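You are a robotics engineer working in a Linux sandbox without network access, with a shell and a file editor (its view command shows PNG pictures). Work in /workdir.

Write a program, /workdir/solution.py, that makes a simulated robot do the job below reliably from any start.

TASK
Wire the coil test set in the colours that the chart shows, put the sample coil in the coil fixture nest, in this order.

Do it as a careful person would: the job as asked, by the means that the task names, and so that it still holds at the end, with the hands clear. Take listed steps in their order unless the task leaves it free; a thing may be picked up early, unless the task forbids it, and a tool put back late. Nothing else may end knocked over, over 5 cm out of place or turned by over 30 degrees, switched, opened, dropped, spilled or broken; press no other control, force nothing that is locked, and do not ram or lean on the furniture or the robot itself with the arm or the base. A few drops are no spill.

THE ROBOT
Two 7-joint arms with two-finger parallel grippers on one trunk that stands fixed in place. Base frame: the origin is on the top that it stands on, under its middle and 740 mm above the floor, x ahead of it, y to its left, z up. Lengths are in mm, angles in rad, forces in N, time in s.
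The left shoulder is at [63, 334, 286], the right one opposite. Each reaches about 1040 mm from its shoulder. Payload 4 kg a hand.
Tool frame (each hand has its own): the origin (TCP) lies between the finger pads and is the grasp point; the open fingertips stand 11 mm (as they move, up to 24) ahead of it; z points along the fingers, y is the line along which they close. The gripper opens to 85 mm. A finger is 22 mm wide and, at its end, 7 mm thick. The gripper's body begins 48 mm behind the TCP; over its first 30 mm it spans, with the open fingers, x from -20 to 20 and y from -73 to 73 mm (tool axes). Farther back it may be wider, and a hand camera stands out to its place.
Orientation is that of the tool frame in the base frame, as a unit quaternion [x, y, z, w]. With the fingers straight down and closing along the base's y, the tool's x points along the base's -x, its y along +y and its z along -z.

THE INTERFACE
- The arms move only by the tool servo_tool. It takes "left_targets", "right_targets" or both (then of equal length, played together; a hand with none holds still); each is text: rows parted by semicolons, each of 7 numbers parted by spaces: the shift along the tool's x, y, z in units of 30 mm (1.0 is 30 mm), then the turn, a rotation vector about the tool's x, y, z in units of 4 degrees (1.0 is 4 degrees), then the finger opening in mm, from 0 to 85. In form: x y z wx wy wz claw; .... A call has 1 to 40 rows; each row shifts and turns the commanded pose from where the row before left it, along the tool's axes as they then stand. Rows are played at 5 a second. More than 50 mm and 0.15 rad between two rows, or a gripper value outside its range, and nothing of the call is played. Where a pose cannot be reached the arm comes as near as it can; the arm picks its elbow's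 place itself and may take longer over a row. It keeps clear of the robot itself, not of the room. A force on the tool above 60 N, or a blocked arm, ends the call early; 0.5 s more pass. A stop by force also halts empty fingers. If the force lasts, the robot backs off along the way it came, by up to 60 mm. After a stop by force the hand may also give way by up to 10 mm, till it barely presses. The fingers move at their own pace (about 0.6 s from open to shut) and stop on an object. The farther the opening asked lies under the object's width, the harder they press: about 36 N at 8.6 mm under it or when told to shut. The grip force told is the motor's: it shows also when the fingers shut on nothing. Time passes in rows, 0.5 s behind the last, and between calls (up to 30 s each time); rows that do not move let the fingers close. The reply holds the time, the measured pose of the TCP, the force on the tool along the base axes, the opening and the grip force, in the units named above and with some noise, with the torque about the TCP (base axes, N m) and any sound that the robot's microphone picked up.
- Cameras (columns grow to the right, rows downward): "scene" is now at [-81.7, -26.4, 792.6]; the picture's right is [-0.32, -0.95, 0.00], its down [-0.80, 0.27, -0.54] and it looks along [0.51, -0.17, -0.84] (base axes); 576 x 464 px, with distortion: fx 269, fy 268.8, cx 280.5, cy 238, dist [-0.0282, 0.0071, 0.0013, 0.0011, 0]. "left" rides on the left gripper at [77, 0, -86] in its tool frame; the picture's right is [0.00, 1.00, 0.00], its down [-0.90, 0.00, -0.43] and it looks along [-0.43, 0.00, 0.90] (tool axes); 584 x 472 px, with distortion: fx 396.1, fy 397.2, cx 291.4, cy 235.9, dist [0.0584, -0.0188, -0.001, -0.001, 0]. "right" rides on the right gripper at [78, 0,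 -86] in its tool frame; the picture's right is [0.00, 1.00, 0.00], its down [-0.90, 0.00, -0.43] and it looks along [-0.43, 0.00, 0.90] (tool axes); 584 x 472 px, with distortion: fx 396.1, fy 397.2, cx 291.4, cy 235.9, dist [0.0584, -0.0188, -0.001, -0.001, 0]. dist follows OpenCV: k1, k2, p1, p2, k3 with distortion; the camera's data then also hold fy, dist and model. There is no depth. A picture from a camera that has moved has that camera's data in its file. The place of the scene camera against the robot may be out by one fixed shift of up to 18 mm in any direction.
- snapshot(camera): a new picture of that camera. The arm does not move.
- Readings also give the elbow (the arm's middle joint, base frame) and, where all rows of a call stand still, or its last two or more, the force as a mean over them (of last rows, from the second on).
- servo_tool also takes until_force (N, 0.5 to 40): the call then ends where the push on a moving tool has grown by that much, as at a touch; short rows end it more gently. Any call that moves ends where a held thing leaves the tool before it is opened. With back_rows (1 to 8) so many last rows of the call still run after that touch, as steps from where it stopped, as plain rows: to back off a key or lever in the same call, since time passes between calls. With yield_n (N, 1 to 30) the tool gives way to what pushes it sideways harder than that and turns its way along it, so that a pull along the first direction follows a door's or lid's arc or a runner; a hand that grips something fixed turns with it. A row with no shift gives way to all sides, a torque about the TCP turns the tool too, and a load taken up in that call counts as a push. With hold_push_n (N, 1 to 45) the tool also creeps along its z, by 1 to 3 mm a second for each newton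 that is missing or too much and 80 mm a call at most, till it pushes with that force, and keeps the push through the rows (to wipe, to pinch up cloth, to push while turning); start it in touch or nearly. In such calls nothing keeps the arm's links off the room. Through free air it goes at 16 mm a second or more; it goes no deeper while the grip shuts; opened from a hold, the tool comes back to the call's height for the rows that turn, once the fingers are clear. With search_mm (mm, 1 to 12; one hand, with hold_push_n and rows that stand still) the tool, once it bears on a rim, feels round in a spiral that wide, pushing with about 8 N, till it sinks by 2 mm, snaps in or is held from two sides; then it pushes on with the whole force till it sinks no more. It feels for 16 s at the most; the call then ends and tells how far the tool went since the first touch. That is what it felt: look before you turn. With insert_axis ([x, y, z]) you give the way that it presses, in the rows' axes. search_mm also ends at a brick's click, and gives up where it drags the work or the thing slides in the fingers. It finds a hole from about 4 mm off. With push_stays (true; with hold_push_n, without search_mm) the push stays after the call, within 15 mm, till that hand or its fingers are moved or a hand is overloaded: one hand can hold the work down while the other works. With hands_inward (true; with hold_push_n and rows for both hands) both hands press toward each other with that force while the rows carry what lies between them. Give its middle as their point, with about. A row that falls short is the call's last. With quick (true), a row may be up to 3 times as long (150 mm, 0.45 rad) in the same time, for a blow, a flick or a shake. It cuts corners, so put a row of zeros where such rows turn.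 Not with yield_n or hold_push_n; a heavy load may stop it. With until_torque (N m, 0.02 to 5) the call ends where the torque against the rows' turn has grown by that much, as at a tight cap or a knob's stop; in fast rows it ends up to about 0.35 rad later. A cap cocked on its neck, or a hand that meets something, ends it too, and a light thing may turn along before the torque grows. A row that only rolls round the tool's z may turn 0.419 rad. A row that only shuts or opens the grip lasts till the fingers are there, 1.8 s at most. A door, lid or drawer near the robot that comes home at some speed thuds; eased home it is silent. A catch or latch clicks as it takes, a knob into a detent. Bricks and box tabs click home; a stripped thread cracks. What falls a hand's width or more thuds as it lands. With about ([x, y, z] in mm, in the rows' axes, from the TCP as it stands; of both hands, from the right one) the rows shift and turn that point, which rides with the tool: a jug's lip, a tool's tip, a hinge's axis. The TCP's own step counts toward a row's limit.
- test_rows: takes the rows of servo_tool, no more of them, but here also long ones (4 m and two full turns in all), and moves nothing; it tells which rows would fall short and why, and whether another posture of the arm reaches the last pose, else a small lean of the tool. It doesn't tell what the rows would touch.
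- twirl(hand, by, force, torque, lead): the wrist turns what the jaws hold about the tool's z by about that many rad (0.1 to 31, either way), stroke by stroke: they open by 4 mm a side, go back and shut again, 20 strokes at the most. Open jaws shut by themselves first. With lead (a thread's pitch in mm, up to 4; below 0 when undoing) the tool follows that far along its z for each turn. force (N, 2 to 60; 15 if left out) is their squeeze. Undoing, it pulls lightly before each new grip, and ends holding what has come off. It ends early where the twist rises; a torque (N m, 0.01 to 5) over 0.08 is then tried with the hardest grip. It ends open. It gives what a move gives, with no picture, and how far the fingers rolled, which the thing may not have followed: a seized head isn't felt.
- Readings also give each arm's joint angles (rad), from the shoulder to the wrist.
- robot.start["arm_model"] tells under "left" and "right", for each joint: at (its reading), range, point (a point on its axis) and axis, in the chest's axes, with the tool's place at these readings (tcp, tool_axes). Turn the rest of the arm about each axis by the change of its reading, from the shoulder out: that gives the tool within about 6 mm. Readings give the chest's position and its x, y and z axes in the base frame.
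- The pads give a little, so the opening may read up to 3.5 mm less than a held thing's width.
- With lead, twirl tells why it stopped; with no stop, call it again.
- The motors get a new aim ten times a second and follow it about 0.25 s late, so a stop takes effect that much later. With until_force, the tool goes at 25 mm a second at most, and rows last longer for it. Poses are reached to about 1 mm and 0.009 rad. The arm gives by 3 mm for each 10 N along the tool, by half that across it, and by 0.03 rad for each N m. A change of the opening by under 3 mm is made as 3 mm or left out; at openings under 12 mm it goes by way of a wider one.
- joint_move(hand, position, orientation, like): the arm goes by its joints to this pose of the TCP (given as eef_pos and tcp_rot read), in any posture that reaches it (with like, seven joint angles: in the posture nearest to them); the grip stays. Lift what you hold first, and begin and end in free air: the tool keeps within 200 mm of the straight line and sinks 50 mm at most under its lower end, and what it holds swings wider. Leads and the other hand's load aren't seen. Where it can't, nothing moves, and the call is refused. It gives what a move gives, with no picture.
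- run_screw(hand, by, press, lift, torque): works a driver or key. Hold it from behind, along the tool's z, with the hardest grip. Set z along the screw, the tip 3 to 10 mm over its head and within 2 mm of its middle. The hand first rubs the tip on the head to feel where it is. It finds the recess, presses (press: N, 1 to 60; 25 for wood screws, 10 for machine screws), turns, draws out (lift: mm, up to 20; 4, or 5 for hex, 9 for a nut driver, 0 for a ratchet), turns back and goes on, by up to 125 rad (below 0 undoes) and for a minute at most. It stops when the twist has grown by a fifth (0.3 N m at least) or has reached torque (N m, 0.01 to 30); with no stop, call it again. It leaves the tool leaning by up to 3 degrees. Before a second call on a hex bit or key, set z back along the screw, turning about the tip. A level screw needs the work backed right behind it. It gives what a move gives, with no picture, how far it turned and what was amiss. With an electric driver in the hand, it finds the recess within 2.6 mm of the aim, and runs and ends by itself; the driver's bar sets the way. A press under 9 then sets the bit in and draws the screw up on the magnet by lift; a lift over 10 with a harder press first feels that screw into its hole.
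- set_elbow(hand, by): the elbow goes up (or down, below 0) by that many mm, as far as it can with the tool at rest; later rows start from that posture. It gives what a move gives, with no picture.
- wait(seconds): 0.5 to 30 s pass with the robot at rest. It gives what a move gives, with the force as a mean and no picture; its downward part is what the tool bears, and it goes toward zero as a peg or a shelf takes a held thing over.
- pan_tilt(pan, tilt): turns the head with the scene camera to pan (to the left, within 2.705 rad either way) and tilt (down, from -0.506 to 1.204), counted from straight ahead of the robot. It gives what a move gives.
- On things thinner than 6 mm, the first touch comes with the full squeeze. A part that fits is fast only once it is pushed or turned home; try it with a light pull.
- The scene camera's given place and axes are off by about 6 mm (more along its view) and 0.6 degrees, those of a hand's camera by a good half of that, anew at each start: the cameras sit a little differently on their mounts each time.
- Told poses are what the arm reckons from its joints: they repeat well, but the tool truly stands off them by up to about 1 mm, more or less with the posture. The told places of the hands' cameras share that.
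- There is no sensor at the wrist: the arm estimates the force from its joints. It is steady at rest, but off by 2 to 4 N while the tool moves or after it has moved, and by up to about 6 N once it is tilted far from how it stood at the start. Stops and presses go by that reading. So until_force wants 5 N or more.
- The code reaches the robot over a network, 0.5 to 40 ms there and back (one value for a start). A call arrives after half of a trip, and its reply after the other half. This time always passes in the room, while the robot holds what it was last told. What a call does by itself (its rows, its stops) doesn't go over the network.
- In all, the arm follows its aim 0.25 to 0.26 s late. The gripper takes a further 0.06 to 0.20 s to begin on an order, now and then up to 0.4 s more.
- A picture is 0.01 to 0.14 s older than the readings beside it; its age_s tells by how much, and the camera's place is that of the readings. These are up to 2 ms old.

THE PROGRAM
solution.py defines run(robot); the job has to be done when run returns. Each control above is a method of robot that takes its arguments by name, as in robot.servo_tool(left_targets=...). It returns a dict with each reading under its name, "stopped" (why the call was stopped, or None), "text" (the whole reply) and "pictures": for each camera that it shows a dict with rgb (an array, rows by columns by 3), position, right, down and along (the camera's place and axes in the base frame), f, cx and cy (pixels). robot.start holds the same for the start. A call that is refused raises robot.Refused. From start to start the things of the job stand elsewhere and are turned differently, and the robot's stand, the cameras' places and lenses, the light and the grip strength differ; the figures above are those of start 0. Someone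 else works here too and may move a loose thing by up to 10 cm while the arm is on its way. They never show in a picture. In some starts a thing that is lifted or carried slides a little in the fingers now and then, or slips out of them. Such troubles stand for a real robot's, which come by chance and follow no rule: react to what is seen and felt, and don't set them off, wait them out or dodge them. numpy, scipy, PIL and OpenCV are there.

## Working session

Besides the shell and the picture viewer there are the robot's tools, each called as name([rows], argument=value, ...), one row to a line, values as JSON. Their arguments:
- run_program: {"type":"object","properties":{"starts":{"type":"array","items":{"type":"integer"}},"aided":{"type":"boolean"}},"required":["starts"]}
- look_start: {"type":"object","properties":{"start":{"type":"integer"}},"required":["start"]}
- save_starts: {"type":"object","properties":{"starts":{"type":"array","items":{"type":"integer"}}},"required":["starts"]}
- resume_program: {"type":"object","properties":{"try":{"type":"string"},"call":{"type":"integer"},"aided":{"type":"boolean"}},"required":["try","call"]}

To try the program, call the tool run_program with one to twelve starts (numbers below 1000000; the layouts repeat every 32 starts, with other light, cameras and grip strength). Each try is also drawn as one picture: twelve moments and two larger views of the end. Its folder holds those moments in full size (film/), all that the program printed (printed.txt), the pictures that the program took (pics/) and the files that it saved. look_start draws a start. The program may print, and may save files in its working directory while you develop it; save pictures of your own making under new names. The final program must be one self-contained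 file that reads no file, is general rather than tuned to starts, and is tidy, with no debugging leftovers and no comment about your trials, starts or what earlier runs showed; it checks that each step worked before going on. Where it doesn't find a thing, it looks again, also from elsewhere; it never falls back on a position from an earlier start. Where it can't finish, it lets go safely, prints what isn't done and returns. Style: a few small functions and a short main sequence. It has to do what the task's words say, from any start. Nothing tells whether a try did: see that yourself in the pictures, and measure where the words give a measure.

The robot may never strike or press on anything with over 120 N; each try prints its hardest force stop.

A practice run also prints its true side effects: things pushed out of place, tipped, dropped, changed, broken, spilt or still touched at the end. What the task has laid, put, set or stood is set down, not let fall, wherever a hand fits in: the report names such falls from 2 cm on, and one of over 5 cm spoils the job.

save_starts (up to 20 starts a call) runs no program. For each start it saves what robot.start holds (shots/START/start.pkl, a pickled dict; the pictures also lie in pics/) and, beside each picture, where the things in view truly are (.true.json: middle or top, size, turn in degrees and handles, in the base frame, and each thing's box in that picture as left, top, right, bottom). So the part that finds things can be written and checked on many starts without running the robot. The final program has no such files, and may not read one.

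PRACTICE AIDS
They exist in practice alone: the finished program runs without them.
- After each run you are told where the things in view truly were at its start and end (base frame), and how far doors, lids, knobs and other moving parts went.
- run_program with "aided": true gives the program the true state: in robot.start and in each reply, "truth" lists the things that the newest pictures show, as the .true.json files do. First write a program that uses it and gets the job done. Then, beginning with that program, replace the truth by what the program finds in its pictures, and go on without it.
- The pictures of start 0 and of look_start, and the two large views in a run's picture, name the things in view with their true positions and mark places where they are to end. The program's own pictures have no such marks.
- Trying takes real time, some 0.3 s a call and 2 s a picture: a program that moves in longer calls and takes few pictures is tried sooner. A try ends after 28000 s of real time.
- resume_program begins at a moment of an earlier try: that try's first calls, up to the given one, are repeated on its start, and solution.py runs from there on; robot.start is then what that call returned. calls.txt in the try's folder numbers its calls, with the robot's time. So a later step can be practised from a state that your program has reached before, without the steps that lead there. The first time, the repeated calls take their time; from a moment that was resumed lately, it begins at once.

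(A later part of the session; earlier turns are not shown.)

```bash
cd /workdir; cat src/e_survey.py src/f_plan.py
```

```text
# ---------------------------------------------------------------- what is on the bench

BENCH = Grid.flat((-640, -340), (640, 200), 4.0, 1.0)
STANDING, LYING = (Grid.flat((-620, -310), (620, 130), z, 2.0) for z in (0.0, PLUG_HALF_WIDTH))
ARM_FOOT_RADIUS, POLE_RADIUS = 52.0, 70.0
WORK_AREA = vec(-400, -262, 0), vec(400, -50, 0)  # corners of the part of the bench where plugs are laid


@dataclass
class TestSet:
    sockets: np.ndarray
    colours: list  # what the chart asks for at each socket
    nest: np.ndarray
    posts: list  # the places and radii of the robot's own parts that stand on the bench

    @property
    def cases(self):
        """Two corners of the box round the row of instruments."""
        return vec(self.sockets[0, 0] - 47, -0.5, 0), vec(self.sockets[-1, 0] + 47, 400, CASE_TOP)

    def seat(self, socket, gap=0.0):
        """A plug in a socket, or so far out of it."""
        return Plug(self.colours[socket], self.sockets[socket] - (PLUG_HALF_LENGTH + gap) * INWARD, np.pi / 2)

    def gap(self, plug):
        return -PLUG_HALF_LENGTH - plug.at[1]

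    def mate(self, socket):
        """The socket for the other end of the same lead."""
        return next(k for k, colour in enumerate(self.colours) if colour == self.colours[socket] and k != socket)


@dataclass
class Sight:
    loose: list  # plugs that lie on the bench
    plugged: dict  # socket: the plug that sits in it
    coil: np.ndarray
    cables: dict  # colour: mask on BENCH

    @property
    def plugs(self):
        return self.loose + list(self.plugged.values())


def study_test_set(hand):
    """Find the sockets and the nest, and read the chart."""
    sockets = find_sockets(hand)
    colours, nest, middle = None, None, vec(sockets[4:8, 0].mean(), FIXTURE_HALF_DEPTH, NEST_FLOOR)
    for x, y, z, lean in ((-50, -90, 220, 65), (-30, -130, 220, 65), (-70, -50, 240, 65), (0, -90, 260, 55)):
        if colours is None and hand.travel(Pose(vec(x, y, z), attitude(np.pi / 2, np.radians(lean)))):
            colours = chart_colours(hand.look())
    for height in (190, 240, 300):
        view = hand.look_from(middle + height * UP, middle, (60, 90, 120)) if nest is None else None
        nest = nest if view is None else fit_nest(view, middle)
    if colours is None or nest is None:
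        raise Unfinished("the chart wasn't read" if colours is None else "the nest wasn't found")
    foot, pole = hand.frame.inverse()([hand.foot, np.zeros(3)])
    return TestSet(sockets, colours, nest, [(foot, ARM_FOOT_RADIUS), (pole, POLE_RADIUS)])


def plug_hull(plug, margin=0.0):
    half = PLUG_HALF_WIDTH + margin
    return plug.pose(lattice((-PLUG_HALF_LENGTH - margin, PLUG_HALF_LENGTH + margin), (-half, half), (-half, half)))


def spot_plugged(views, test_set, home):
    """The plugs that sit in sockets, fully or in part; less is asked of those that were put there."""
    plugged, gaps = {}, np.arange(-2.0, 15.0)
    for socket, colour in enumerate(test_set.colours):
        places = np.array([test_set.seat(socket, gap).at for gap in gaps])
        clear = [view for view in views if view.sees(places[[2, 2, -1]] - np.outer((0, 12, 20), INWARD)).all()]
        if clear:
            scores = np.mean([plug_likeness(view, colour, places, INWARD, seated=True) for view in clear], axis=0)
            if scores.max() > (0.55 if socket in home else 0.85):
                plugged[socket] = replace(test_set.seat(socket, gaps[np.argmax(scores)]), score=scores.max())
    return plugged


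def cable_masks(views):
    """Where the leads of each colour lie, without the wide green of the floor."""
    cables, points = {}, BENCH.points()
    for colour in COLOURS:
        inks = [np.zeros(BENCH.shape)] + [view.sample(view.inks[colour], points) for view in views]
        cables[colour] = np.any([(ink > 0.6) & (cv2.blur(ink, (35, 35)) < 0.45) for ink in inks], axis=0)
    return cables


def make_out(views, test_set, home=()):
    """What some pictures from above show."""
    views = [view.without(view.box(*test_set.cases)) for view in views]
    likeness, coil = max((spot_coil(view, STANDING) for view in views), key=lambda pair: pair[0], default=(0, None))
    coil = coil if likeness > 0.55 else None
    if coil is not None:
        views = [view.without(view.outline(coil_hull(coil, 8))) for view in views]
    plugged, loose = spot_plugged(views, test_set, home), []
    views = [view.without(np.any([view.hidden] + [view.outline(plug_hull(plug, 2)) for plug in plugged.values()], 0))
             for view in views]
    for plug in sorted((plug for view in views for plug in spot_plugs(view, LYING)), key=lambda plug: -plug.score):
        same = [other for other in loose + list(plugged.values()) if other.colour == plug.colour]
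        apart = all(norm(plug.at - post) > radius for post, radius in test_set.posts)
        if apart and len(same) < 2 and all(norm(plug.at - other.at) > 20 for other in same):
            loose.append(plug)
    return Sight(loose, plugged, coil, cable_masks(views))


def trace_cable(sight, plug):
    """Points 5 mm apart from a plug's middle along its cable, as far as that can be followed."""
    ink = cv2.GaussianBlur(np.float32(grown(sight.cables[plug.colour], 3)), (0, 0), 1.5)
    track, heading = list(plug.pose(lattice(range(0, -26, -5), (0,), (0,)))), plug.heading + np.pi
    kinks, bends = lattice(np.linspace(-0.3, 0.3, 13), np.linspace(-0.15, 0.15, 9)).T[..., None]
    turns = kinks + bends * np.arange(8)
    while len(track) < 105:
        arcs = track[-1] + np.cumsum(5 * np.stack([np.cos(heading + turns), np.sin(heading + turns), 0 * turns], -1), 1)
        scores = ink[BENCH.cells(arcs)].mean(-1) - (kinks ** 2 + 4 * bends ** 2)[:, 0]
        best = np.argmax(scores)
        if scores[best] < 0.2:
            break
        track.append(arcs[best, 0])
        heading += turns[best, 0]
    return np.array(track) * (1, 1, 0)


def survey(hand, test_set, home):
    """Look the bench over from above, and again from elsewhere while something is missing."""
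    stops = [(-300, -130), (0, -130), (300, -130)]
    stops = stops if hand.aim.at[0] < 0 else stops[::-1]
    stops += [(450, -50), (-450, -50), (430, -220), (-430, -220), (140, -60), (-170, -60), (0, -240)]
    views = []
    hand.grip(OPEN)
    for count, (x, y) in enumerate(stops, 1):
        view = hand.look_from(vec(x, y, 420), vec(x, y, 0), range(0, 360, 90 if count <= 3 else 30))
        views += [view] if view else []
        if count in (3, 5, 7, len(stops)):
            sight = make_out(views, test_set, home)
            if len(sight.plugs) == SOCKET_COUNT and sight.coil is not None:
                break
    return sight


def look_closely(hand, point, across, distance=200.0):
    """Pictures of a point from above, from either side of it."""
    views = [hand.look_from(point + distance * UP + side * across, point) for side in (0.27 * distance, -0.27 * distance)]
    return [view for view in views if view]


class Relief:
    """The heights of what is on the bench, without a plug that is to be taken or the loose parts of one lead."""

    def __init__(self, test_set, sight, target=None, without=None):
        self.heights = np.zeros(BENCH.shape, np.float32)
        self.add_cables({colour: mask for colour, mask in sight.cables.items() if colour != without}, sight, target)
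        for plug in sight.plugs:
            if plug is not target and (plug.colour != without or plug not in sight.loose):
                self.add(plug_hull(plug, 1.0), plug.at[2] + PLUG_HALF_WIDTH)
                self.add(plug.pose(lattice((-28, 33), (-3, 3), (0,))), plug.at[2] + 3)
        low, high = test_set.cases
        self.add(lattice((low[0] - 2, high[0] + 2), (low[1] - 2, high[1]), (0,)), CASE_TOP + 2)
        if sight.coil is not None:
            self.add(sight.coil + circle(COIL_RADIUS + 12, 0), COIL_HEIGHT + 5)
        for post, radius in test_set.posts:
            self.add(post + circle(radius + 8, 0), 400.0)

    @staticmethod
    def patch(points):
        mask = np.zeros(BENCH.shape, np.uint8)
        return cv2.fillConvexPoly(mask, cv2.convexHull(np.int32(BENCH.cells(points)[::-1]).T.copy()), 1) > 0

    def add(self, points, height):
        mask = self.patch(points)
        self.heights[mask] = np.maximum(self.heights[mask], height)

    def add_cables(self, cables, sight, target):
        for colour, mask in cables.items():
            shadows = np.zeros(BENCH.shape, bool)
            for plug in sight.loose:
                if plug.colour == colour:
                    mask = mask & ~self.patch(plug_hull(plug, 9.0 if colour == "black" else 5.0))
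                elif colour == "black":
                    shadows |= self.patch(plug_hull(plug, 9.0))
            mask = ndimage.binary_propagation(mask & ~shadows, mask=mask)
            self.heights[mask] = np.maximum(self.heights[mask], 2 * CABLE_RADIUS)
            if target and mask[BENCH.cells(target.pose(lattice(range(-14, 15), (-1, 0, 1), (0,))))].sum() > 5:
                self.heights[mask & self.patch(plug_hull(target, 15.0))] = target.at[2] + PLUG_HALF_WIDTH

    def room(self, points):
        """How far the points can sink before one of them touches something."""
        return np.min(points[..., 2] - self.heights[BENCH.cells(points)], axis=-1)

    def clearance(self):
        """How far each spot of the work area is from anything, up to 30 mm; tall things count as wider."""
        taken = (self.heights > 0) | grown(self.heights > 30, 45) | ~self.patch(lattice(*np.transpose(WORK_AREA)))
        return np.minimum(ndimage.distance_transform_edt(~taken) * BENCH.step, 30.0)


# ---------------------------------------------------------------- choosing grasps

CARRY_Z = 88.0  # the hand carries a plug at this height
STAND_OFF = PIN_LENGTH + 9  # from this far out a plug feels for its socket
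LEAD_LENGTH = 520.0
CABLE_OPENING, TUG_LIFT = 18.0, 20.0
PLUG_LINE = lattice((-20, 0, 20), (0,), (0,))
PLUG_SIDE = lattice(range(-13, 14, 2), (0,), (-3, -1.5, 0, 1.5, 3))


@dataclass
class Grasp:
    cost: float
    tool: Pose = None
    opening: float = None
    held: Pose = None  # the plug in tool axes, once the fingers are shut


@cache
def sweep_points(opening, width):
    """Points on the hand, close together where the fingertips sweep as they shut on a width."""
    reach, across = tip_reach(width), np.arange(width / 2 + 2.5, opening / 2 + FINGER_THICKNESS + 1.6, 1.5)
    tips = lattice(np.arange(-12, 13, 3), np.r_[across, -across], (reach,))
    edges = lattice((-12, 12), np.r_[across, -across], (reach - 4, reach - 8, reach - 13))
    return np.vstack([tips, edges, hand_points(opening)])


def as_held(tool, plug):
    """A plug's pose in tool axes once the fingers have shut on it."""
    local = tool.inverse() @ plug.pose
    axis = local.axes[:, 0] * (1, 0, 1) / norm(local.axes[:, 0] * (1, 0, 1))
    across = vec(0, np.sign(local.axes[1, 1]), 0)
    return Pose(local.at * (1, 0, 1), np.column_stack([axis, across, np.cross(axis, across)]))


def tool_at(plug, held, roll=0.0):
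    """The tool pose that puts the held plug so, rolled about its pin."""
    return plug.pose @ Pose(np.zeros(3), turn((roll, 0, 0))) @ held.inverse()


def carry_path(start, goal, peak=None):
    """Tool poses that lead from the bench up, across (by way of a peak, if given) and down to a goal."""
    first, last = (pose.at_height(CARRY_Z) for pose in (start, goal - 40 * INWARD))
    across = [first.toward(last, share) for share in (0.25, 0.5, 0.75)] if peak is None else [
        peak, peak.toward(last, 0.33), peak.toward(last, 0.67)]
    return [first, *across, last, goal - 12 * INWARD, goal]


def reel_pose(hand, test_set, socket, held, goal):
    """A high pose for the held plug that draws the lead's other end out to near its own socket."""
    mate, places = test_set.mate(socket), test_set.sockets[:, 0]
    side = np.sign(places[mate] - places[socket])
    best, plug = (np.inf, None), hand.aim @ held
    for out, y, share, pitch in product((-60, 0, 60, 120), (-120, -190), (0, 0.5), (-20, 0, 20, 40)):
        reach = abs(places[mate] - places[socket]) + out + 140
        at = vec(places[socket] - side * out, y, np.clip((LEAD_LENGTH - reach) / 0.65, CARRY_Z, 360))
        heading = heading_of(plug.axes[:, 0]) + share * wrap(np.pi / 2 - heading_of(plug.axes[:, 0]))
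        peak = tool_at(Plug("", at, heading, np.radians(pitch)), held)
        cost = at[2] / 150 + abs(pitch - 20) / 60 + hand.plan(hand.aim, *carry_path(hand.aim, goal, peak)[:5])[0]
        best = (cost, peak) if cost < best[0] else best
    return best[1]


def plan_insertion(hand, relief, seat, held, start):
    """The cost and the tool pose of the best way to seat a plug that is held at `start`."""
    best = np.inf, None
    for roll in np.radians([0, 12, -12, 24, -24, 36, -36]):
        tool = tool_at(seat, held, roll)
        if 1.5 * abs(roll) < best[0] and relief.room(tool(hand_points(24.0))) > 1:
            cost = 1.5 * abs(roll) + hand.plan(start, *carry_path(start, tool - STAND_OFF * INWARD), tool)[0]
            best = (cost, tool) if cost < best[0] else best
    return best


def fit_fingers(relief, plug, axes, skew):
    """The best place for the fingers on a plug with the tool's axes given."""
    best, reach = Grasp(np.inf), tip_reach(2 * PLUG_HALF_WIDTH)
    least = 2 * PLUG_HALF_WIDTH / np.cos(skew) + 2 * FINGER_HALF_WIDTH * np.tan(abs(skew))
    for (spare, narrow), along in product(((13, 0.0), (7, 0.3), (4, 1.0)), (-4, -8, 0, -12, 4, 8)):
        opening = float(round(least + spare))
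        pad = Pose(plug.pose((along, 0, 0)), axes) @ Pose(vec(0, 0, 5 - reach), np.eye(3))
        rise = max(1.2 - relief.room(pad(sweep_points(opening, 2 * PLUG_HALF_WIDTH))), -1.0)
        tool = pad + rise * UP
        sides = [tool.inverse()(plug.pose(PLUG_SIDE + (0, side * PLUG_HALF_WIDTH, 0))) for side in (-1, 1)]
        cover = min(np.mean((np.abs(side[:, 0]) < FINGER_HALF_WIDTH) & (side[:, 2] < reach)) for side in sides)
        cost = narrow + 0.03 * abs(along + 4) + 12 * max(0.55 - cover, 0) ** 2 / 0.55
        if cover > 0.2 and cost < best.cost:
            best = Grasp(cost, tool, opening, as_held(tool, plug))
    return best


def attitudes():
    """Ways to hold the hand to a plug, the plainest first: cost, lean, roll, skew and flip."""
    ways = [(0.012 * abs(lean - 10) + 0.06 * abs(roll) + 0.05 * abs(skew), *np.radians([lean, roll, skew]), flipped)
            for lean, roll, skew, flipped in product((0, 10, 20, 30, 40, 50), (0, 12, -12), (0, 18, -18, 35, -35), (0, 1))]
    return sorted(ways)


def plan_grasp(hand, relief, plug, seat=None):
    """The best grasp on a plug; with a seat given, one that also leads there."""
    best = Grasp(np.inf)
    for prior, lean, roll, skew, flipped in attitudes():
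        axes = attitude(plug.heading + skew, lean, roll, flipped)
        if prior >= best.cost or hand.plan(Pose(plug.at - 18 * axes[:, 2], axes))[0] + prior >= best.cost:
            continue
        grasp = fit_fingers(relief, plug, axes, skew)
        if grasp.cost + prior < best.cost:
            onward = (plan_insertion(hand, relief, seat, grasp.held, grasp.tool)[0] if seat
                      else hand.plan(grasp.tool, grasp.tool + 80 * UP)[0])
            grasp.cost += prior + onward
            best = grasp if grasp.cost < best.cost else best
    return best


def cable_grasps(relief, track):
    """Ways to pinch a cable that lies along a track: cost, index on the track, the way along it, and tool pose."""
    for k in range(10, min(len(track) - 3, 56), 2):
        heading = heading_of(track[k + 2] - track[k - 2])
        for lean, roll, flipped in product((0, 20, -20, 40, -40), (0, 20, -20), (False, True)):
            axes = attitude(heading, np.radians(lean), np.radians(roll), flipped)
            tips = np.vstack([finger_sections(2 * CABLE_RADIUS, side)[0] for side in (-1, 1)]) @ axes.T
            lowest = tips[tips[:, 2] < tips[:, 2].min() + 4].mean(0)
            tool = Pose(track[k] - (lowest[0], lowest[1], tips[:, 2].min() - 0.3), axes)
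            if relief.room(tool(sweep_points(CABLE_OPENING, 8.0))) > -1.5:
                yield k / 20 + abs(lean) / 40 + abs(roll) / 15, k, heading, tool


def plan_tug(hand, relief, track, seat):
    """Tool poses for the start and the end of a pull at a cable that brings its plug to a free spot."""
    free, tugs = relief.clearance(), []
    for cost, k, heading, tool in sorted(cable_grasps(relief, track), key=lambda grasp: grasp[0]):
        cost += hand.plan(tool)[0] if sum(k == other[1] for other in tugs) == 0 else np.inf
        for steps, angle in product((12, 18, 24, 32), np.radians(range(-75, 76, 25))) if cost < np.inf else ():
            way = np.vstack([track[:k], track[k] + np.outer(5 * np.arange(steps + 1), level(heading + angle))])
            gain = free[BENCH.cells(way[steps - 4:steps + 5])].min() / 6 - norm(way[steps] - seat) / 200
            if np.all(np.clip(way[-1], *WORK_AREA) == way[-1]):
                tugs.append((cost + steps / 30 + angle ** 2 / 2 - gain, k, tool, tool + (way[-1] - track[k])))
    for _, _, start, end in sorted(tugs, key=lambda tug: tug[0])[:200]:
        path = [start.toward(end, share) + TUG_LIFT * UP for share in (0.25, 0.5, 0.75)] + [end + 8 * UP]
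        if min(relief.room(pose(hand_points(CABLE_OPENING))) for pose in path) > 0 and hand.plan(start, *path)[0] < np.inf:
            return start, end
    return None, None
```

```bash
cd /workdir; cat src/g_wire.py src/h_coil.py src/z_main.py dev/log.py dev/run.py; cat dv.py ed.py sd.sh; nproc
```

```text
# ---------------------------------------------------------------- handling plugs

PLUG_WIDTHS, CABLE_WIDTHS = (11.0, 14.8), (1.0, 9.0)  # what the shut fingers read on them
HARDEST_PUSH = 36.0


def pinch(hand, tool, opening, widths):
    """Come down on a thing and shut the fingers; True if they hold something of the right width."""
    hover = tool + 70 * UP
    if not hand.travel(hover, hand.plan(hover, tool)[1]):
        return False
    hand.grip(opening)
    if hand.move(tool + 16 * UP):
        hand.aim = hand.pose
        if not hand.move(tool, until_force=8):
            hand.move(hand.aim + 1.5 * UP)
    near = norm(hand.pose.at - tool.at) < 5
    if near and widths[0] < hand.grip(SHUT) < widths[1]:
        return True
    say("no grip", hand.pose.at - tool.at, hand)
    let_go(hand, opening)
    return False


def let_go(hand, opening):
    hand.grip(opening)
    hand.move(hand.aim + 15 * UP, hand.aim + 75 * UP, step=20)


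def take_plug(hand, test_set, sight, plug, seat, limit):
    """Look at a plug from close by and take it, if a grasp costs under `limit`; its pose in tool axes, or None."""
    tag("close")
    views = look_closely(hand, plug.at, level(plug.heading + np.pi / 2))
    near = make_out(views, test_set)
    seen = [other for other in near.loose if other.colour == plug.colour and norm(other.at - plug.at) < 20]
    if not seen:
        say("not seen", plug)
        return None
    plug = fit_plug(views, seen[0])
    others = [other for other in near.loose + sight.loose if other.colour != plug.colour or norm(other.at - plug.at) > 20]
    near = Sight([plug] + others, sight.plugged, sight.coil if near.coil is None else near.coil, near.cables)
    grasp = plan_grasp(hand, Relief(test_set, near, plug), plug, seat)
    say("grasp", plug, grasp, hand)
    return grasp.held if grasp.cost < limit and pinch(hand, grasp.tool, grasp.opening, PLUG_WIDTHS) else None


def press_home(hand, goal, rest):
    """Push a plug whose pin is in its socket, step by step, straight and free of side loads.

    `rest` is the force that the hand read in free air. True if the plug snapped in or is up against the face.
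    """
    for _ in range(16):
        load = hand.force - rest
        if hand.heard("snap") or -load[1] > HARDEST_PUSH:
            break
        straight = hand.aim.axes @ turn(0.7 * turn_between(hand.pose.axes, goal.axes))
        if not hand.move(Pose(hand.aim.at + 3.5 * INWARD + load * (0.3, 0, 0.3), straight)):
            break
    home = hand.heard("snap") or -load[1] > HARDEST_PUSH and abs(hand.pose.at[1] - goal.at[1] - 1) < 3
    say("press", home, _, hand.pose.at - goal.at, load, hand)
    hand.move(Pose(hand.pose.at, goal.axes))
    return home


def insert(hand, goal):
    """From in front of the socket, feel for it with the held plug and push the plug home."""
    before, rest = hand.pose, hand.force
    for search in (6, 11):
        hand.play([[0] * 6 + [SHUT]] * 10, hold_push_n=12, search_mm=search,
                  insert_axis=(INWARD @ hand.aim.axes).tolist())
        hand.aim = hand.pose
        say("search", hand.pose.at - goal.at, hand.reading.get(f"the {hand.side} tool went since the first touch"), hand)
        if hand.heard("snap") or "sank" in (hand.reading["stopped"] or "") and press_home(hand, goal, rest):
            return True
        hand.move(hand.aim - 18 * INWARD, before, step=10)
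    return False


def lay_down(hand, relief, held):
    """Lay the held plug on a free spot near by and let go of it."""
    plug, free = hand.aim @ held, relief.clearance()
    spots = [Plug("", plug.at * (1, 1, 0) + shift, heading_of(plug.axes[:, 0]))
             for shift in lattice(range(-150, 151, 15), range(-150, 61, 15), (PLUG_HALF_WIDTH + 1,))]
    spots.sort(key=lambda spot: norm(spot.at - plug.at) / 12 - free[BENCH.cells(spot.pose(PLUG_LINE))].min())
    for tool in (tool_at(spot, held) for spot in spots[:60]):
        if relief.room(tool(hand_points(24.0))) > -4 and hand.plan(hand.aim, tool)[0] < np.inf:
            hand.move(tool.at_height(max(hand.aim.at[2], 50)), until_force=12)
            break
    hand.move(hand.aim - ((hand.aim @ held).at[2] - PLUG_HALF_WIDTH - 1) * UP, until_force=7)
    say("laid down", (hand.aim @ held).at, hand)
    let_go(hand, 24.0)


def plug_in(hand, test_set, sight, plug, socket, limit, reel):
    """Take a loose plug to its socket, on the way reeling its lead in if asked; True if it went home."""
    seat, relief = test_set.seat(socket), Relief(test_set, sight, plug)
    held = take_plug(hand, test_set, sight, plug, seat, limit)
    if held is None:
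        return False
    _, goal = plan_insertion(hand, relief, seat, held, hand.aim)
    if goal is not None:
        peak = reel_pose(hand, test_set, socket, held, goal) if reel else None
        way = carry_path(hand.aim, goal - STAND_OFF * INWARD, peak)
        carried = hand.move(*way, until_force=12)
        say("carried", carried, way[1].at, hand)
        tag("held"); hand.look()
        if carried and hand.width > PLUG_WIDTHS[0] and insert(hand, goal):
            let_go(hand, 24.0)
            return True
    if hand.width > PLUG_WIDTHS[0]:
        lay_down(hand, relief, held)
    else:
        let_go(hand, 24.0)
    return False


def press_again(hand, test_set, sight, socket):
    """Take a plug that sits in its socket and push it home."""
    plug = sight.plugged[socket]
    grasp = plan_grasp(hand, Relief(test_set, sight, plug), plug)
    if grasp.cost == np.inf or not pinch(hand, grasp.tool, grasp.opening + 4, PLUG_WIDTHS):
        return False
    home = press_home(hand, tool_at(test_set.seat(socket), grasp.held), hand.force * (0, 1, 0))
    let_go(hand, 24.0)
    return home


def tug(hand, test_set, sight, track, socket):
    """Draw a plug that can't be taken to a free spot, by its cable; True if the cable was moved."""
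    relief = Relief(test_set, sight, without=test_set.colours[socket])
    start, end = plan_tug(hand, relief, track, test_set.seat(socket).at)
    say("tug", socket, len(track), track[0], None if start is None else (start.at, end.at))
    if start is None or not pinch(hand, start, CABLE_OPENING, CABLE_WIDTHS):
        return False
    moved = hand.move(start + TUG_LIFT * UP, end + TUG_LIFT * UP, end + 8 * UP, until_force=9)
    say("tugged", moved, hand)
    let_go(hand, CABLE_OPENING)
    return True


# ---------------------------------------------------------------- wiring

TUG_COST = 3.0  # a grasp that costs more than this is worse than a tug at the cable


def open_jobs(test_set, sight):
    """Each empty socket with the loose plug that belongs in it, or None where that plug isn't seen."""
    for colour in COLOURS:
        plugs = sorted((plug for plug in sight.loose if plug.colour == colour), key=lambda plug: plug.at[0])
        sockets = [k for k, wanted in enumerate(test_set.colours) if wanted == colour and k not in sight.plugged]
        if len(plugs) < len(sockets):
            left = plugs and trace_cable(sight, plugs[0])[-1, 0] < plugs[0].at[0]
            plugs = [None] + plugs if left else plugs + [None]
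        yield from zip(sockets, plugs)


def turn_in_order(test_set, sight, socket):
    """How late a socket should come, so that the leads don't hook into each other or cover plugs.

    A lead that is begun is finished. The leads go from right to left, each starting with its outer socket.
    """
    own, other = test_set.sockets[[socket, test_set.mate(socket)], 0] - test_set.sockets[:, 0].mean()
    if test_set.mate(socket) in sight.plugged:
        return -8.0
    return (abs(own + other) / 100 if abs(own) < abs(other) else 0.0) - (own + other) / 300


def would_hook(test_set, sight, socket):
    """Whether a lead's other end lies among wired leads that are too far away to be hooked into."""
    places, mate = test_set.sockets[:, 0], test_set.mate(socket)
    middles = [(places[k] + places[test_set.mate(k)]) / 2 for k in sight.plugged if test_set.mate(k) in sight.plugged]
    return any(np.sign(mate - socket) * (middle - (places[socket] + places[mate]) / 2) > 280 for middle in middles)


def next_job(hand, test_set, sight, setbacks):
    """The socket to work on next, its plug, the cost of the grasp, and whether to reel the lead in."""
    plugs = dict(open_jobs(test_set, sight))
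    costs = {socket: plan_grasp(hand, Relief(test_set, sight, plug), plug, test_set.seat(socket)).cost if plug else np.inf
             for socket, plug in plugs.items()}
    socket = min(plugs, key=lambda k: (min(costs[k], TUG_COST + 6 * (plugs[k] is None)) + 2 * setbacks[k]
                                       + turn_in_order(test_set, sight, k)))
    mate = test_set.mate(socket)
    reel = mate in plugs and (costs[mate] > TUG_COST or would_hook(test_set, sight, socket))
    say("costs", {k: round(float(c), 1) for k, c in costs.items()})
    return socket, plugs[socket], costs[socket], reel


def track_to(sight, colour, plug):
    """The course of a cable from a plug on; where that plug isn't seen, as found from the other end."""
    if plug:
        return trace_cable(sight, plug)
    ends = [other for other in sight.plugs if other.colour == colour]
    return trace_cable(sight, ends[0])[::-1] if ends else np.zeros((1, 3))


def wire(hand, test_set):
    """Put all plugs into their sockets; returns the last sight of the bench."""
    misses, tugs, home = np.zeros(SOCKET_COUNT), np.zeros(SOCKET_COUNT), set()
    for _ in range(32):
        tag("survey")
        sight = survey(hand, test_set, home)
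        say("survey", sight, hand)
        seated = {socket for socket in home if socket in sight.plugged and test_set.gap(sight.plugged[socket]) < 5}
        home, hand.pops = set() if hand.pops > len(home - seated) else seated, 0
        if len(home) == SOCKET_COUNT:
            return sight
        doubtful = [socket for socket in sight.plugged if socket not in home and misses[socket] < 6]
        for socket in doubtful:
            misses[socket] += 1
            home |= {socket} if press_again(hand, test_set, sight, socket) else set()
        if doubtful:
            continue
        if len(sight.plugged) == SOCKET_COUNT:
            break
        socket, plug, cost, reel = next_job(hand, test_set, sight, misses + tugs)
        say("job", socket, plug, cost, reel)
        limit = TUG_COST + 2 * (tugs[socket] - misses[socket])
        if cost > limit:
            tugs[socket] += 1
            if tug(hand, test_set, sight, track_to(sight, test_set.colours[socket], plug), socket) or cost == np.inf:
                continue
        if plug_in(hand, test_set, sight, plug, socket, max(limit, cost) + 1, reel):
            home.add(socket)
        else:
            misses[socket] += 1
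    raise Unfinished(f"only {len(home)} of the {SOCKET_COUNT} plugs are home, and the coil isn't in its nest")


# ---------------------------------------------------------------- the coil

COIL_WIDTHS, COIL_OPENING = (29.0, 38.0), 52.0
COIL_GRIP = 36.0  # the grasp point's height over the coil's feet


def measure_coil(hand, test_set, guess):
    """The coil's pose from close by, on the bench or in the nest; None if it doesn't stand near the guess."""
    views = look_closely(hand, guess + 25 * UP, INWARD, 190.0)
    area = Grid.flat(guess - 130, guess + 130, guess[2], 2.0)
    likeness, at = max((spot_coil(view, area) for view in views), key=lambda pair: pair[0], default=(0.0, None))
    say("coil likeness", float(likeness), at)
    return fit_coil(views, at) if likeness > 0.5 else None


def nest_path(test_set, tool, goal):
    """Tool poses that carry the coil low over the bench, up the fixture's face and over the nest."""
    base = (test_set.nest - goal.at)[2]
    low, high = (goal.at_height(z - base) for z in (50, NEST_RIM + 8))
    return [tool.at_height(high.at[2])] + [tool.at_height(high.at[2]).toward(high, share) for share in (0.33, 0.67, 1)]


def plan_coil(hand, test_set, relief, coil):
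    """The tool poses that take the coil and set it in the nest with its plate square to the rim."""
    best = np.inf, None, None
    for lean, heading, flipped in product(range(0, 61, 10), range(0, 360, 15), (False, True)):
        tool = Pose(coil.at + COIL_GRIP * UP, attitude(np.radians(heading), np.radians(lean), 0.0, flipped))
        room = min(relief.room(tool(hand_points(opening))) for opening in (COIL_OPENING, 35.0))
        cost = lean / 30 + max(4 - room, 0) / 2
        if room < 0.5 or cost + hand.plan(tool)[0] >= best[0]:
            continue
        for quarter in range(4):
            goal = Pose(test_set.nest, turn(quarter * np.pi / 2 * UP)) @ coil.inverse() @ tool
            total = (cost + norm(turn_between(tool.axes, goal.axes)) / 3
                     + hand.plan(tool, *nest_path(test_set, tool, goal), goal)[0])
            if total < best[0] and goal((0, 0, -WRIST_TO_TCP))[1] < 130:
                best = total, tool, goal
    return best[1:]


def set_in_nest(hand, goal):
    """Lower the held coil till it bears; where that is on the rim, try again a little aside."""
    for shift in ((0, 0, 0), (3, 0, 0), (-3, 0, 0)):
        aside = goal + vec(*shift) @ attitude(heading_of(goal.axes[:, 1]) + np.pi / 2).T
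        hand.move(aside + 9 * UP, until_force=8)
        hand.aim = hand.pose
        hand.move(aside - 12 * UP, step=3, until_force=6)
        say("lowered", hand.pose.at - goal.at, hand)
        if hand.pose.at[2] < goal.at[2] + 2.5:
            break
    hand.move(hand.pose)


def in_nest(test_set, coil):
    return norm(coil.at - test_set.nest) < 4 and abs(wrap(heading_of(coil.axes[:, 0]), np.pi / 2)) < 0.17


def place_coil(hand, test_set, sight):
    """Put the coil in the nest, and see that it stands there."""
    tag("coil")
    coil = None if sight.coil is None else measure_coil(hand, test_set, sight.coil)
    for _ in range(6):
        if coil is None:
            sight = survey(hand, test_set, set(sight.plugged))
            coil = None if sight.coil is None else measure_coil(hand, test_set, sight.coil)
            continue
        tool, goal = plan_coil(hand, test_set, Relief(test_set, replace(sight, coil=None)), coil)
        say("coil", coil.at, np.degrees(heading_of(coil.axes[:, 0])), None if tool is None else (tool.axes[:, 2], goal.axes[:, 2]))
        if tool is None:
            break
        if not pinch(hand, tool, COIL_OPENING, COIL_WIDTHS):
            coil = measure_coil(hand, test_set, coil.at)
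            continue
        tag("coil held"); hand.look()
        hand.move(*nest_path(test_set, tool, goal), until_force=12)
        say("over nest", hand); hand.look()
        if hand.width > COIL_WIDTHS[0]:
            set_in_nest(hand, goal)
        hand.look()
        let_go(hand, COIL_OPENING)
        hand.grip(OPEN)
        tag("coil placed")
        coil = measure_coil(hand, test_set, test_set.nest)
        say("placed", None if coil is None else (coil.at - test_set.nest, np.degrees(heading_of(coil.axes[:, 0]))))
        if coil is not None and in_nest(test_set, coil):
            return
    raise Unfinished("the coil isn't in its nest")


def run(robot):
    try:
        frame = find_layout(robot)
        hand, spare = (Hand(robot, side, frame) for side in ("right", "left")[::1 if frame.axes[0, 0] > 0 else -1])
        park(spare)
        test_set = study_test_set(hand)
        say("set", test_set)
        sight = wire(hand, test_set)
        place_coil(hand, test_set, sight)
        print("The test set is wired and the coil is in its nest.")
    except Unfinished as reason:
        print("Not done:", reason)


# ---- dev: log of all views
import pickle, traceback
np.set_printoptions(suppress=True, precision=1, linewidth=170)
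LOG = dict(views=[], tag='', extra={})
_look = Hand.look
def _logged_look(self):
    view = _look(self)
    LOG['views'].append(dict(at=view.camera.at, axes=view.camera.axes, hidden=np.packbits(view.hidden), tag=LOG['tag'], side=self.side,
        frame=(self.frame.at, self.frame.axes), pose=(self.pose.at, self.pose.axes), width=self.width, clock=self.reading['clock'],
        truth=LOG.get('truth'), picture={k: v for k, v in view.picture.items() if k != 'rgb'}))
    return view
Hand.look = _logged_look
class Spy:
    def __init__(self, robot):
        self._robot = robot; LOG['calls'] = []; LOG['start'] = {k: v for k, v in robot.start.items()}
    def __getattr__(self, name):
        item = getattr(self._robot, name)
        if name in ('start', 'Refused'): return item
        def call(**kw):
            try:
                reply = item(**kw)
            except self._robot.Refused as e:
                LOG['calls'].append((name, kw, str(e))); raise
            if name == 'snapshot': LOG['truth'] = reply.get('truth')
            slim = dict(reply); slim['pictures'] = {c: {k: v for k, v in p.items() if k != 'rgb'} for c, p in (reply.get('pictures') or {}).items()}
            LOG['calls'].append((name, kw, slim))
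            return reply
        return call
def logged(main):
    def run(robot):
        try:
            main(Spy(robot))
        except Exception:
            print(traceback.format_exc()[-900:])
        pickle.dump(LOG, open('log.pkl', 'wb'))
    return run


LOG['said'] = []
def tag(name): LOG['tag'] = name
def say(*items):
    out = []
    for it in items:
        if isinstance(it, Hand):
            r = it.reading; text = r['text']
            out.append('[t%d #%d w%.1f F%s %s %s]' % (r['clock'], len(LOG['calls']), it.width, np.round(it.read('force')).astype(int).tolist(), (r['stopped'] or '')[:70], text[text.find('heard'):][:20].split('\n')[0] if 'heard' in text else ''))
        elif isinstance(it, Plug): out.append('%s%s h%d r%d s%.2f' % (it.colour, it.at, np.degrees(it.heading), np.degrees(it.rise), it.score))
        elif isinstance(it, Grasp):
            out.append('cost %.1f' % it.cost + ('' if it.tool is None else ' z%.1f open%d zaxis%s held%s' % (it.tool.at[2], it.opening, np.round(it.tool.axes[:, 2] * 100).astype(int), it.held.at)))
        elif isinstance(it, Sight):
            out.append('loose ' + ' '.join('%s(%d,%d)' % (p.colour[:3], *p.at[:2]) for p in it.loose) + ' | in ' + ' '.join('%d:%d/%.1f' % (k, -16 - p.at[1], p.score) for k, p in it.plugged.items()) + ' | coil %s' % it.coil)
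        elif isinstance(it, TestSet): LOG['extra']['set'] = dict(it.__dict__); out.append('%s' % it.nest)
        elif isinstance(it, float): out.append('%.2f' % it)
        else: out.append(str(it))
    LOG['said'].append('v%d ' % len(LOG['views']) + ' '.join(out))
run = logged(run)
import pickle,glob,json,sys,time
from solution import *
from mont import mont
np.set_printoptions(suppress=True,precision=1,linewidth=170)
def rlog(run):
    run='runs/'+run
    L=pickle.load(open(run+'/log.pkl','rb'))
    fs=sorted((f for f in glob.glob(run+'/pics/*.png') if '/000_' not in f and 'scene' not in f), key=lambda f:int(f.split('/')[-1].split('_')[0]))
    L['files']=fs; L['run']=run
    return L
def rview(L,k):
    d=L['views'][k]; pic=dict(d['picture']); pic['rgb']=cv2.imread(L['files'][k])[...,::-1].copy()
    h,w=pic['rgb'].shape[:2]
    v=View(pic,Pose(d['at'],d['axes']),np.unpackbits(d['hidden'])[:h*w].reshape(h,w)>0); v.d=d; v.tag=d['tag']; v.k=k
    v.frame=Pose(*d['frame']); v.pose=Pose(*d['pose']); return v
def views(L,tag=''):
    return [rview(L,k) for k,d in enumerate(L['views']) if d['tag'].startswith(tag)]
def truths(v,name):
    out=[]
    for t in v.d['truth'] or []:
        if name in t['name']:
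            h=np.radians(t.get('yaw',0)+90)-heading_of(v.frame.axes[:,0]); at=v.frame.inverse()(vec(*t.get('centre',t.get('top'))))
            out.append((t['name'],at-(3*level(h) if 'plug' in t['name'] else 0),h))
    return out
def show(v,mask=False):
    im=np.ascontiguousarray(v.rgb[...,::-1]).copy()
    if mask and v.hidden is not None: cv2.drawContours(im,cv2.findContours(v.hidden.astype(np.uint8),0,1)[0],-1,(255,0,255),1)
    return im
PAL={'red':(0,0,255),'yellow':(0,255,255),'green':(0,255,0),'blue':(255,60,0),'black':(255,0,255)}
class _R:
    def __init__(s,L): s.start=L['start']
def setup(L):
    v=rview(L,len(L['views'])-1); return Hand(_R(L),v.d['side'],v.frame),TestSet(**L['extra']['set'])
def group(L,end):
    """the views with one tag that end just before index `end`"""
    k=end-1
    while k>0 and L['views'][k-1]['tag']==L['views'][end-1]['tag'] and L['views'][k]['clock']-L['views'][k-1]['clock']<14: k-=1
    return [rview(L,j) for j in range(k,end)]
def heat(R): return cv2.applyColorMap(np.uint8(np.sqrt(np.clip(R.heights/66,0,1))*255),cv2.COLORMAP_BONE)
def px(p): return np.int32(BENCH.cells(p)[::-1]).T.copy()
def sub(f,a,b,cnt=1):
    f='/workdir/src/'+f; s=open(f).read(); assert a in s,(f,a); open(f,'w').write(s.replace(a,b,cnt))
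def swap(f,first,nxt,text):
    """replace from the text `first` up to the text `nxt` (None: to the end)"""
    f='/workdir/src/'+f; s=open(f).read(); a=s.index(first); b=len(s) if nxt is None else s.index(nxt,a+1)
    open(f,'w').write(s[:a]+text+s[b:])
#!/bin/bash
# sd.sh RUN REGEX [width]
python3 said.py $1 "$2" | sed 's/stopped in row [0-9]* (\(right\|left\) hand)://; s/it sank and bears again, or is held fr[o]*/sank/; s/the force on the tool changed by as mu[ch]*/FORCE/; s/  */ /g; s/\. / /g; s/ 6.5\]/]/' | cut -c1-${3:-150}
2
```

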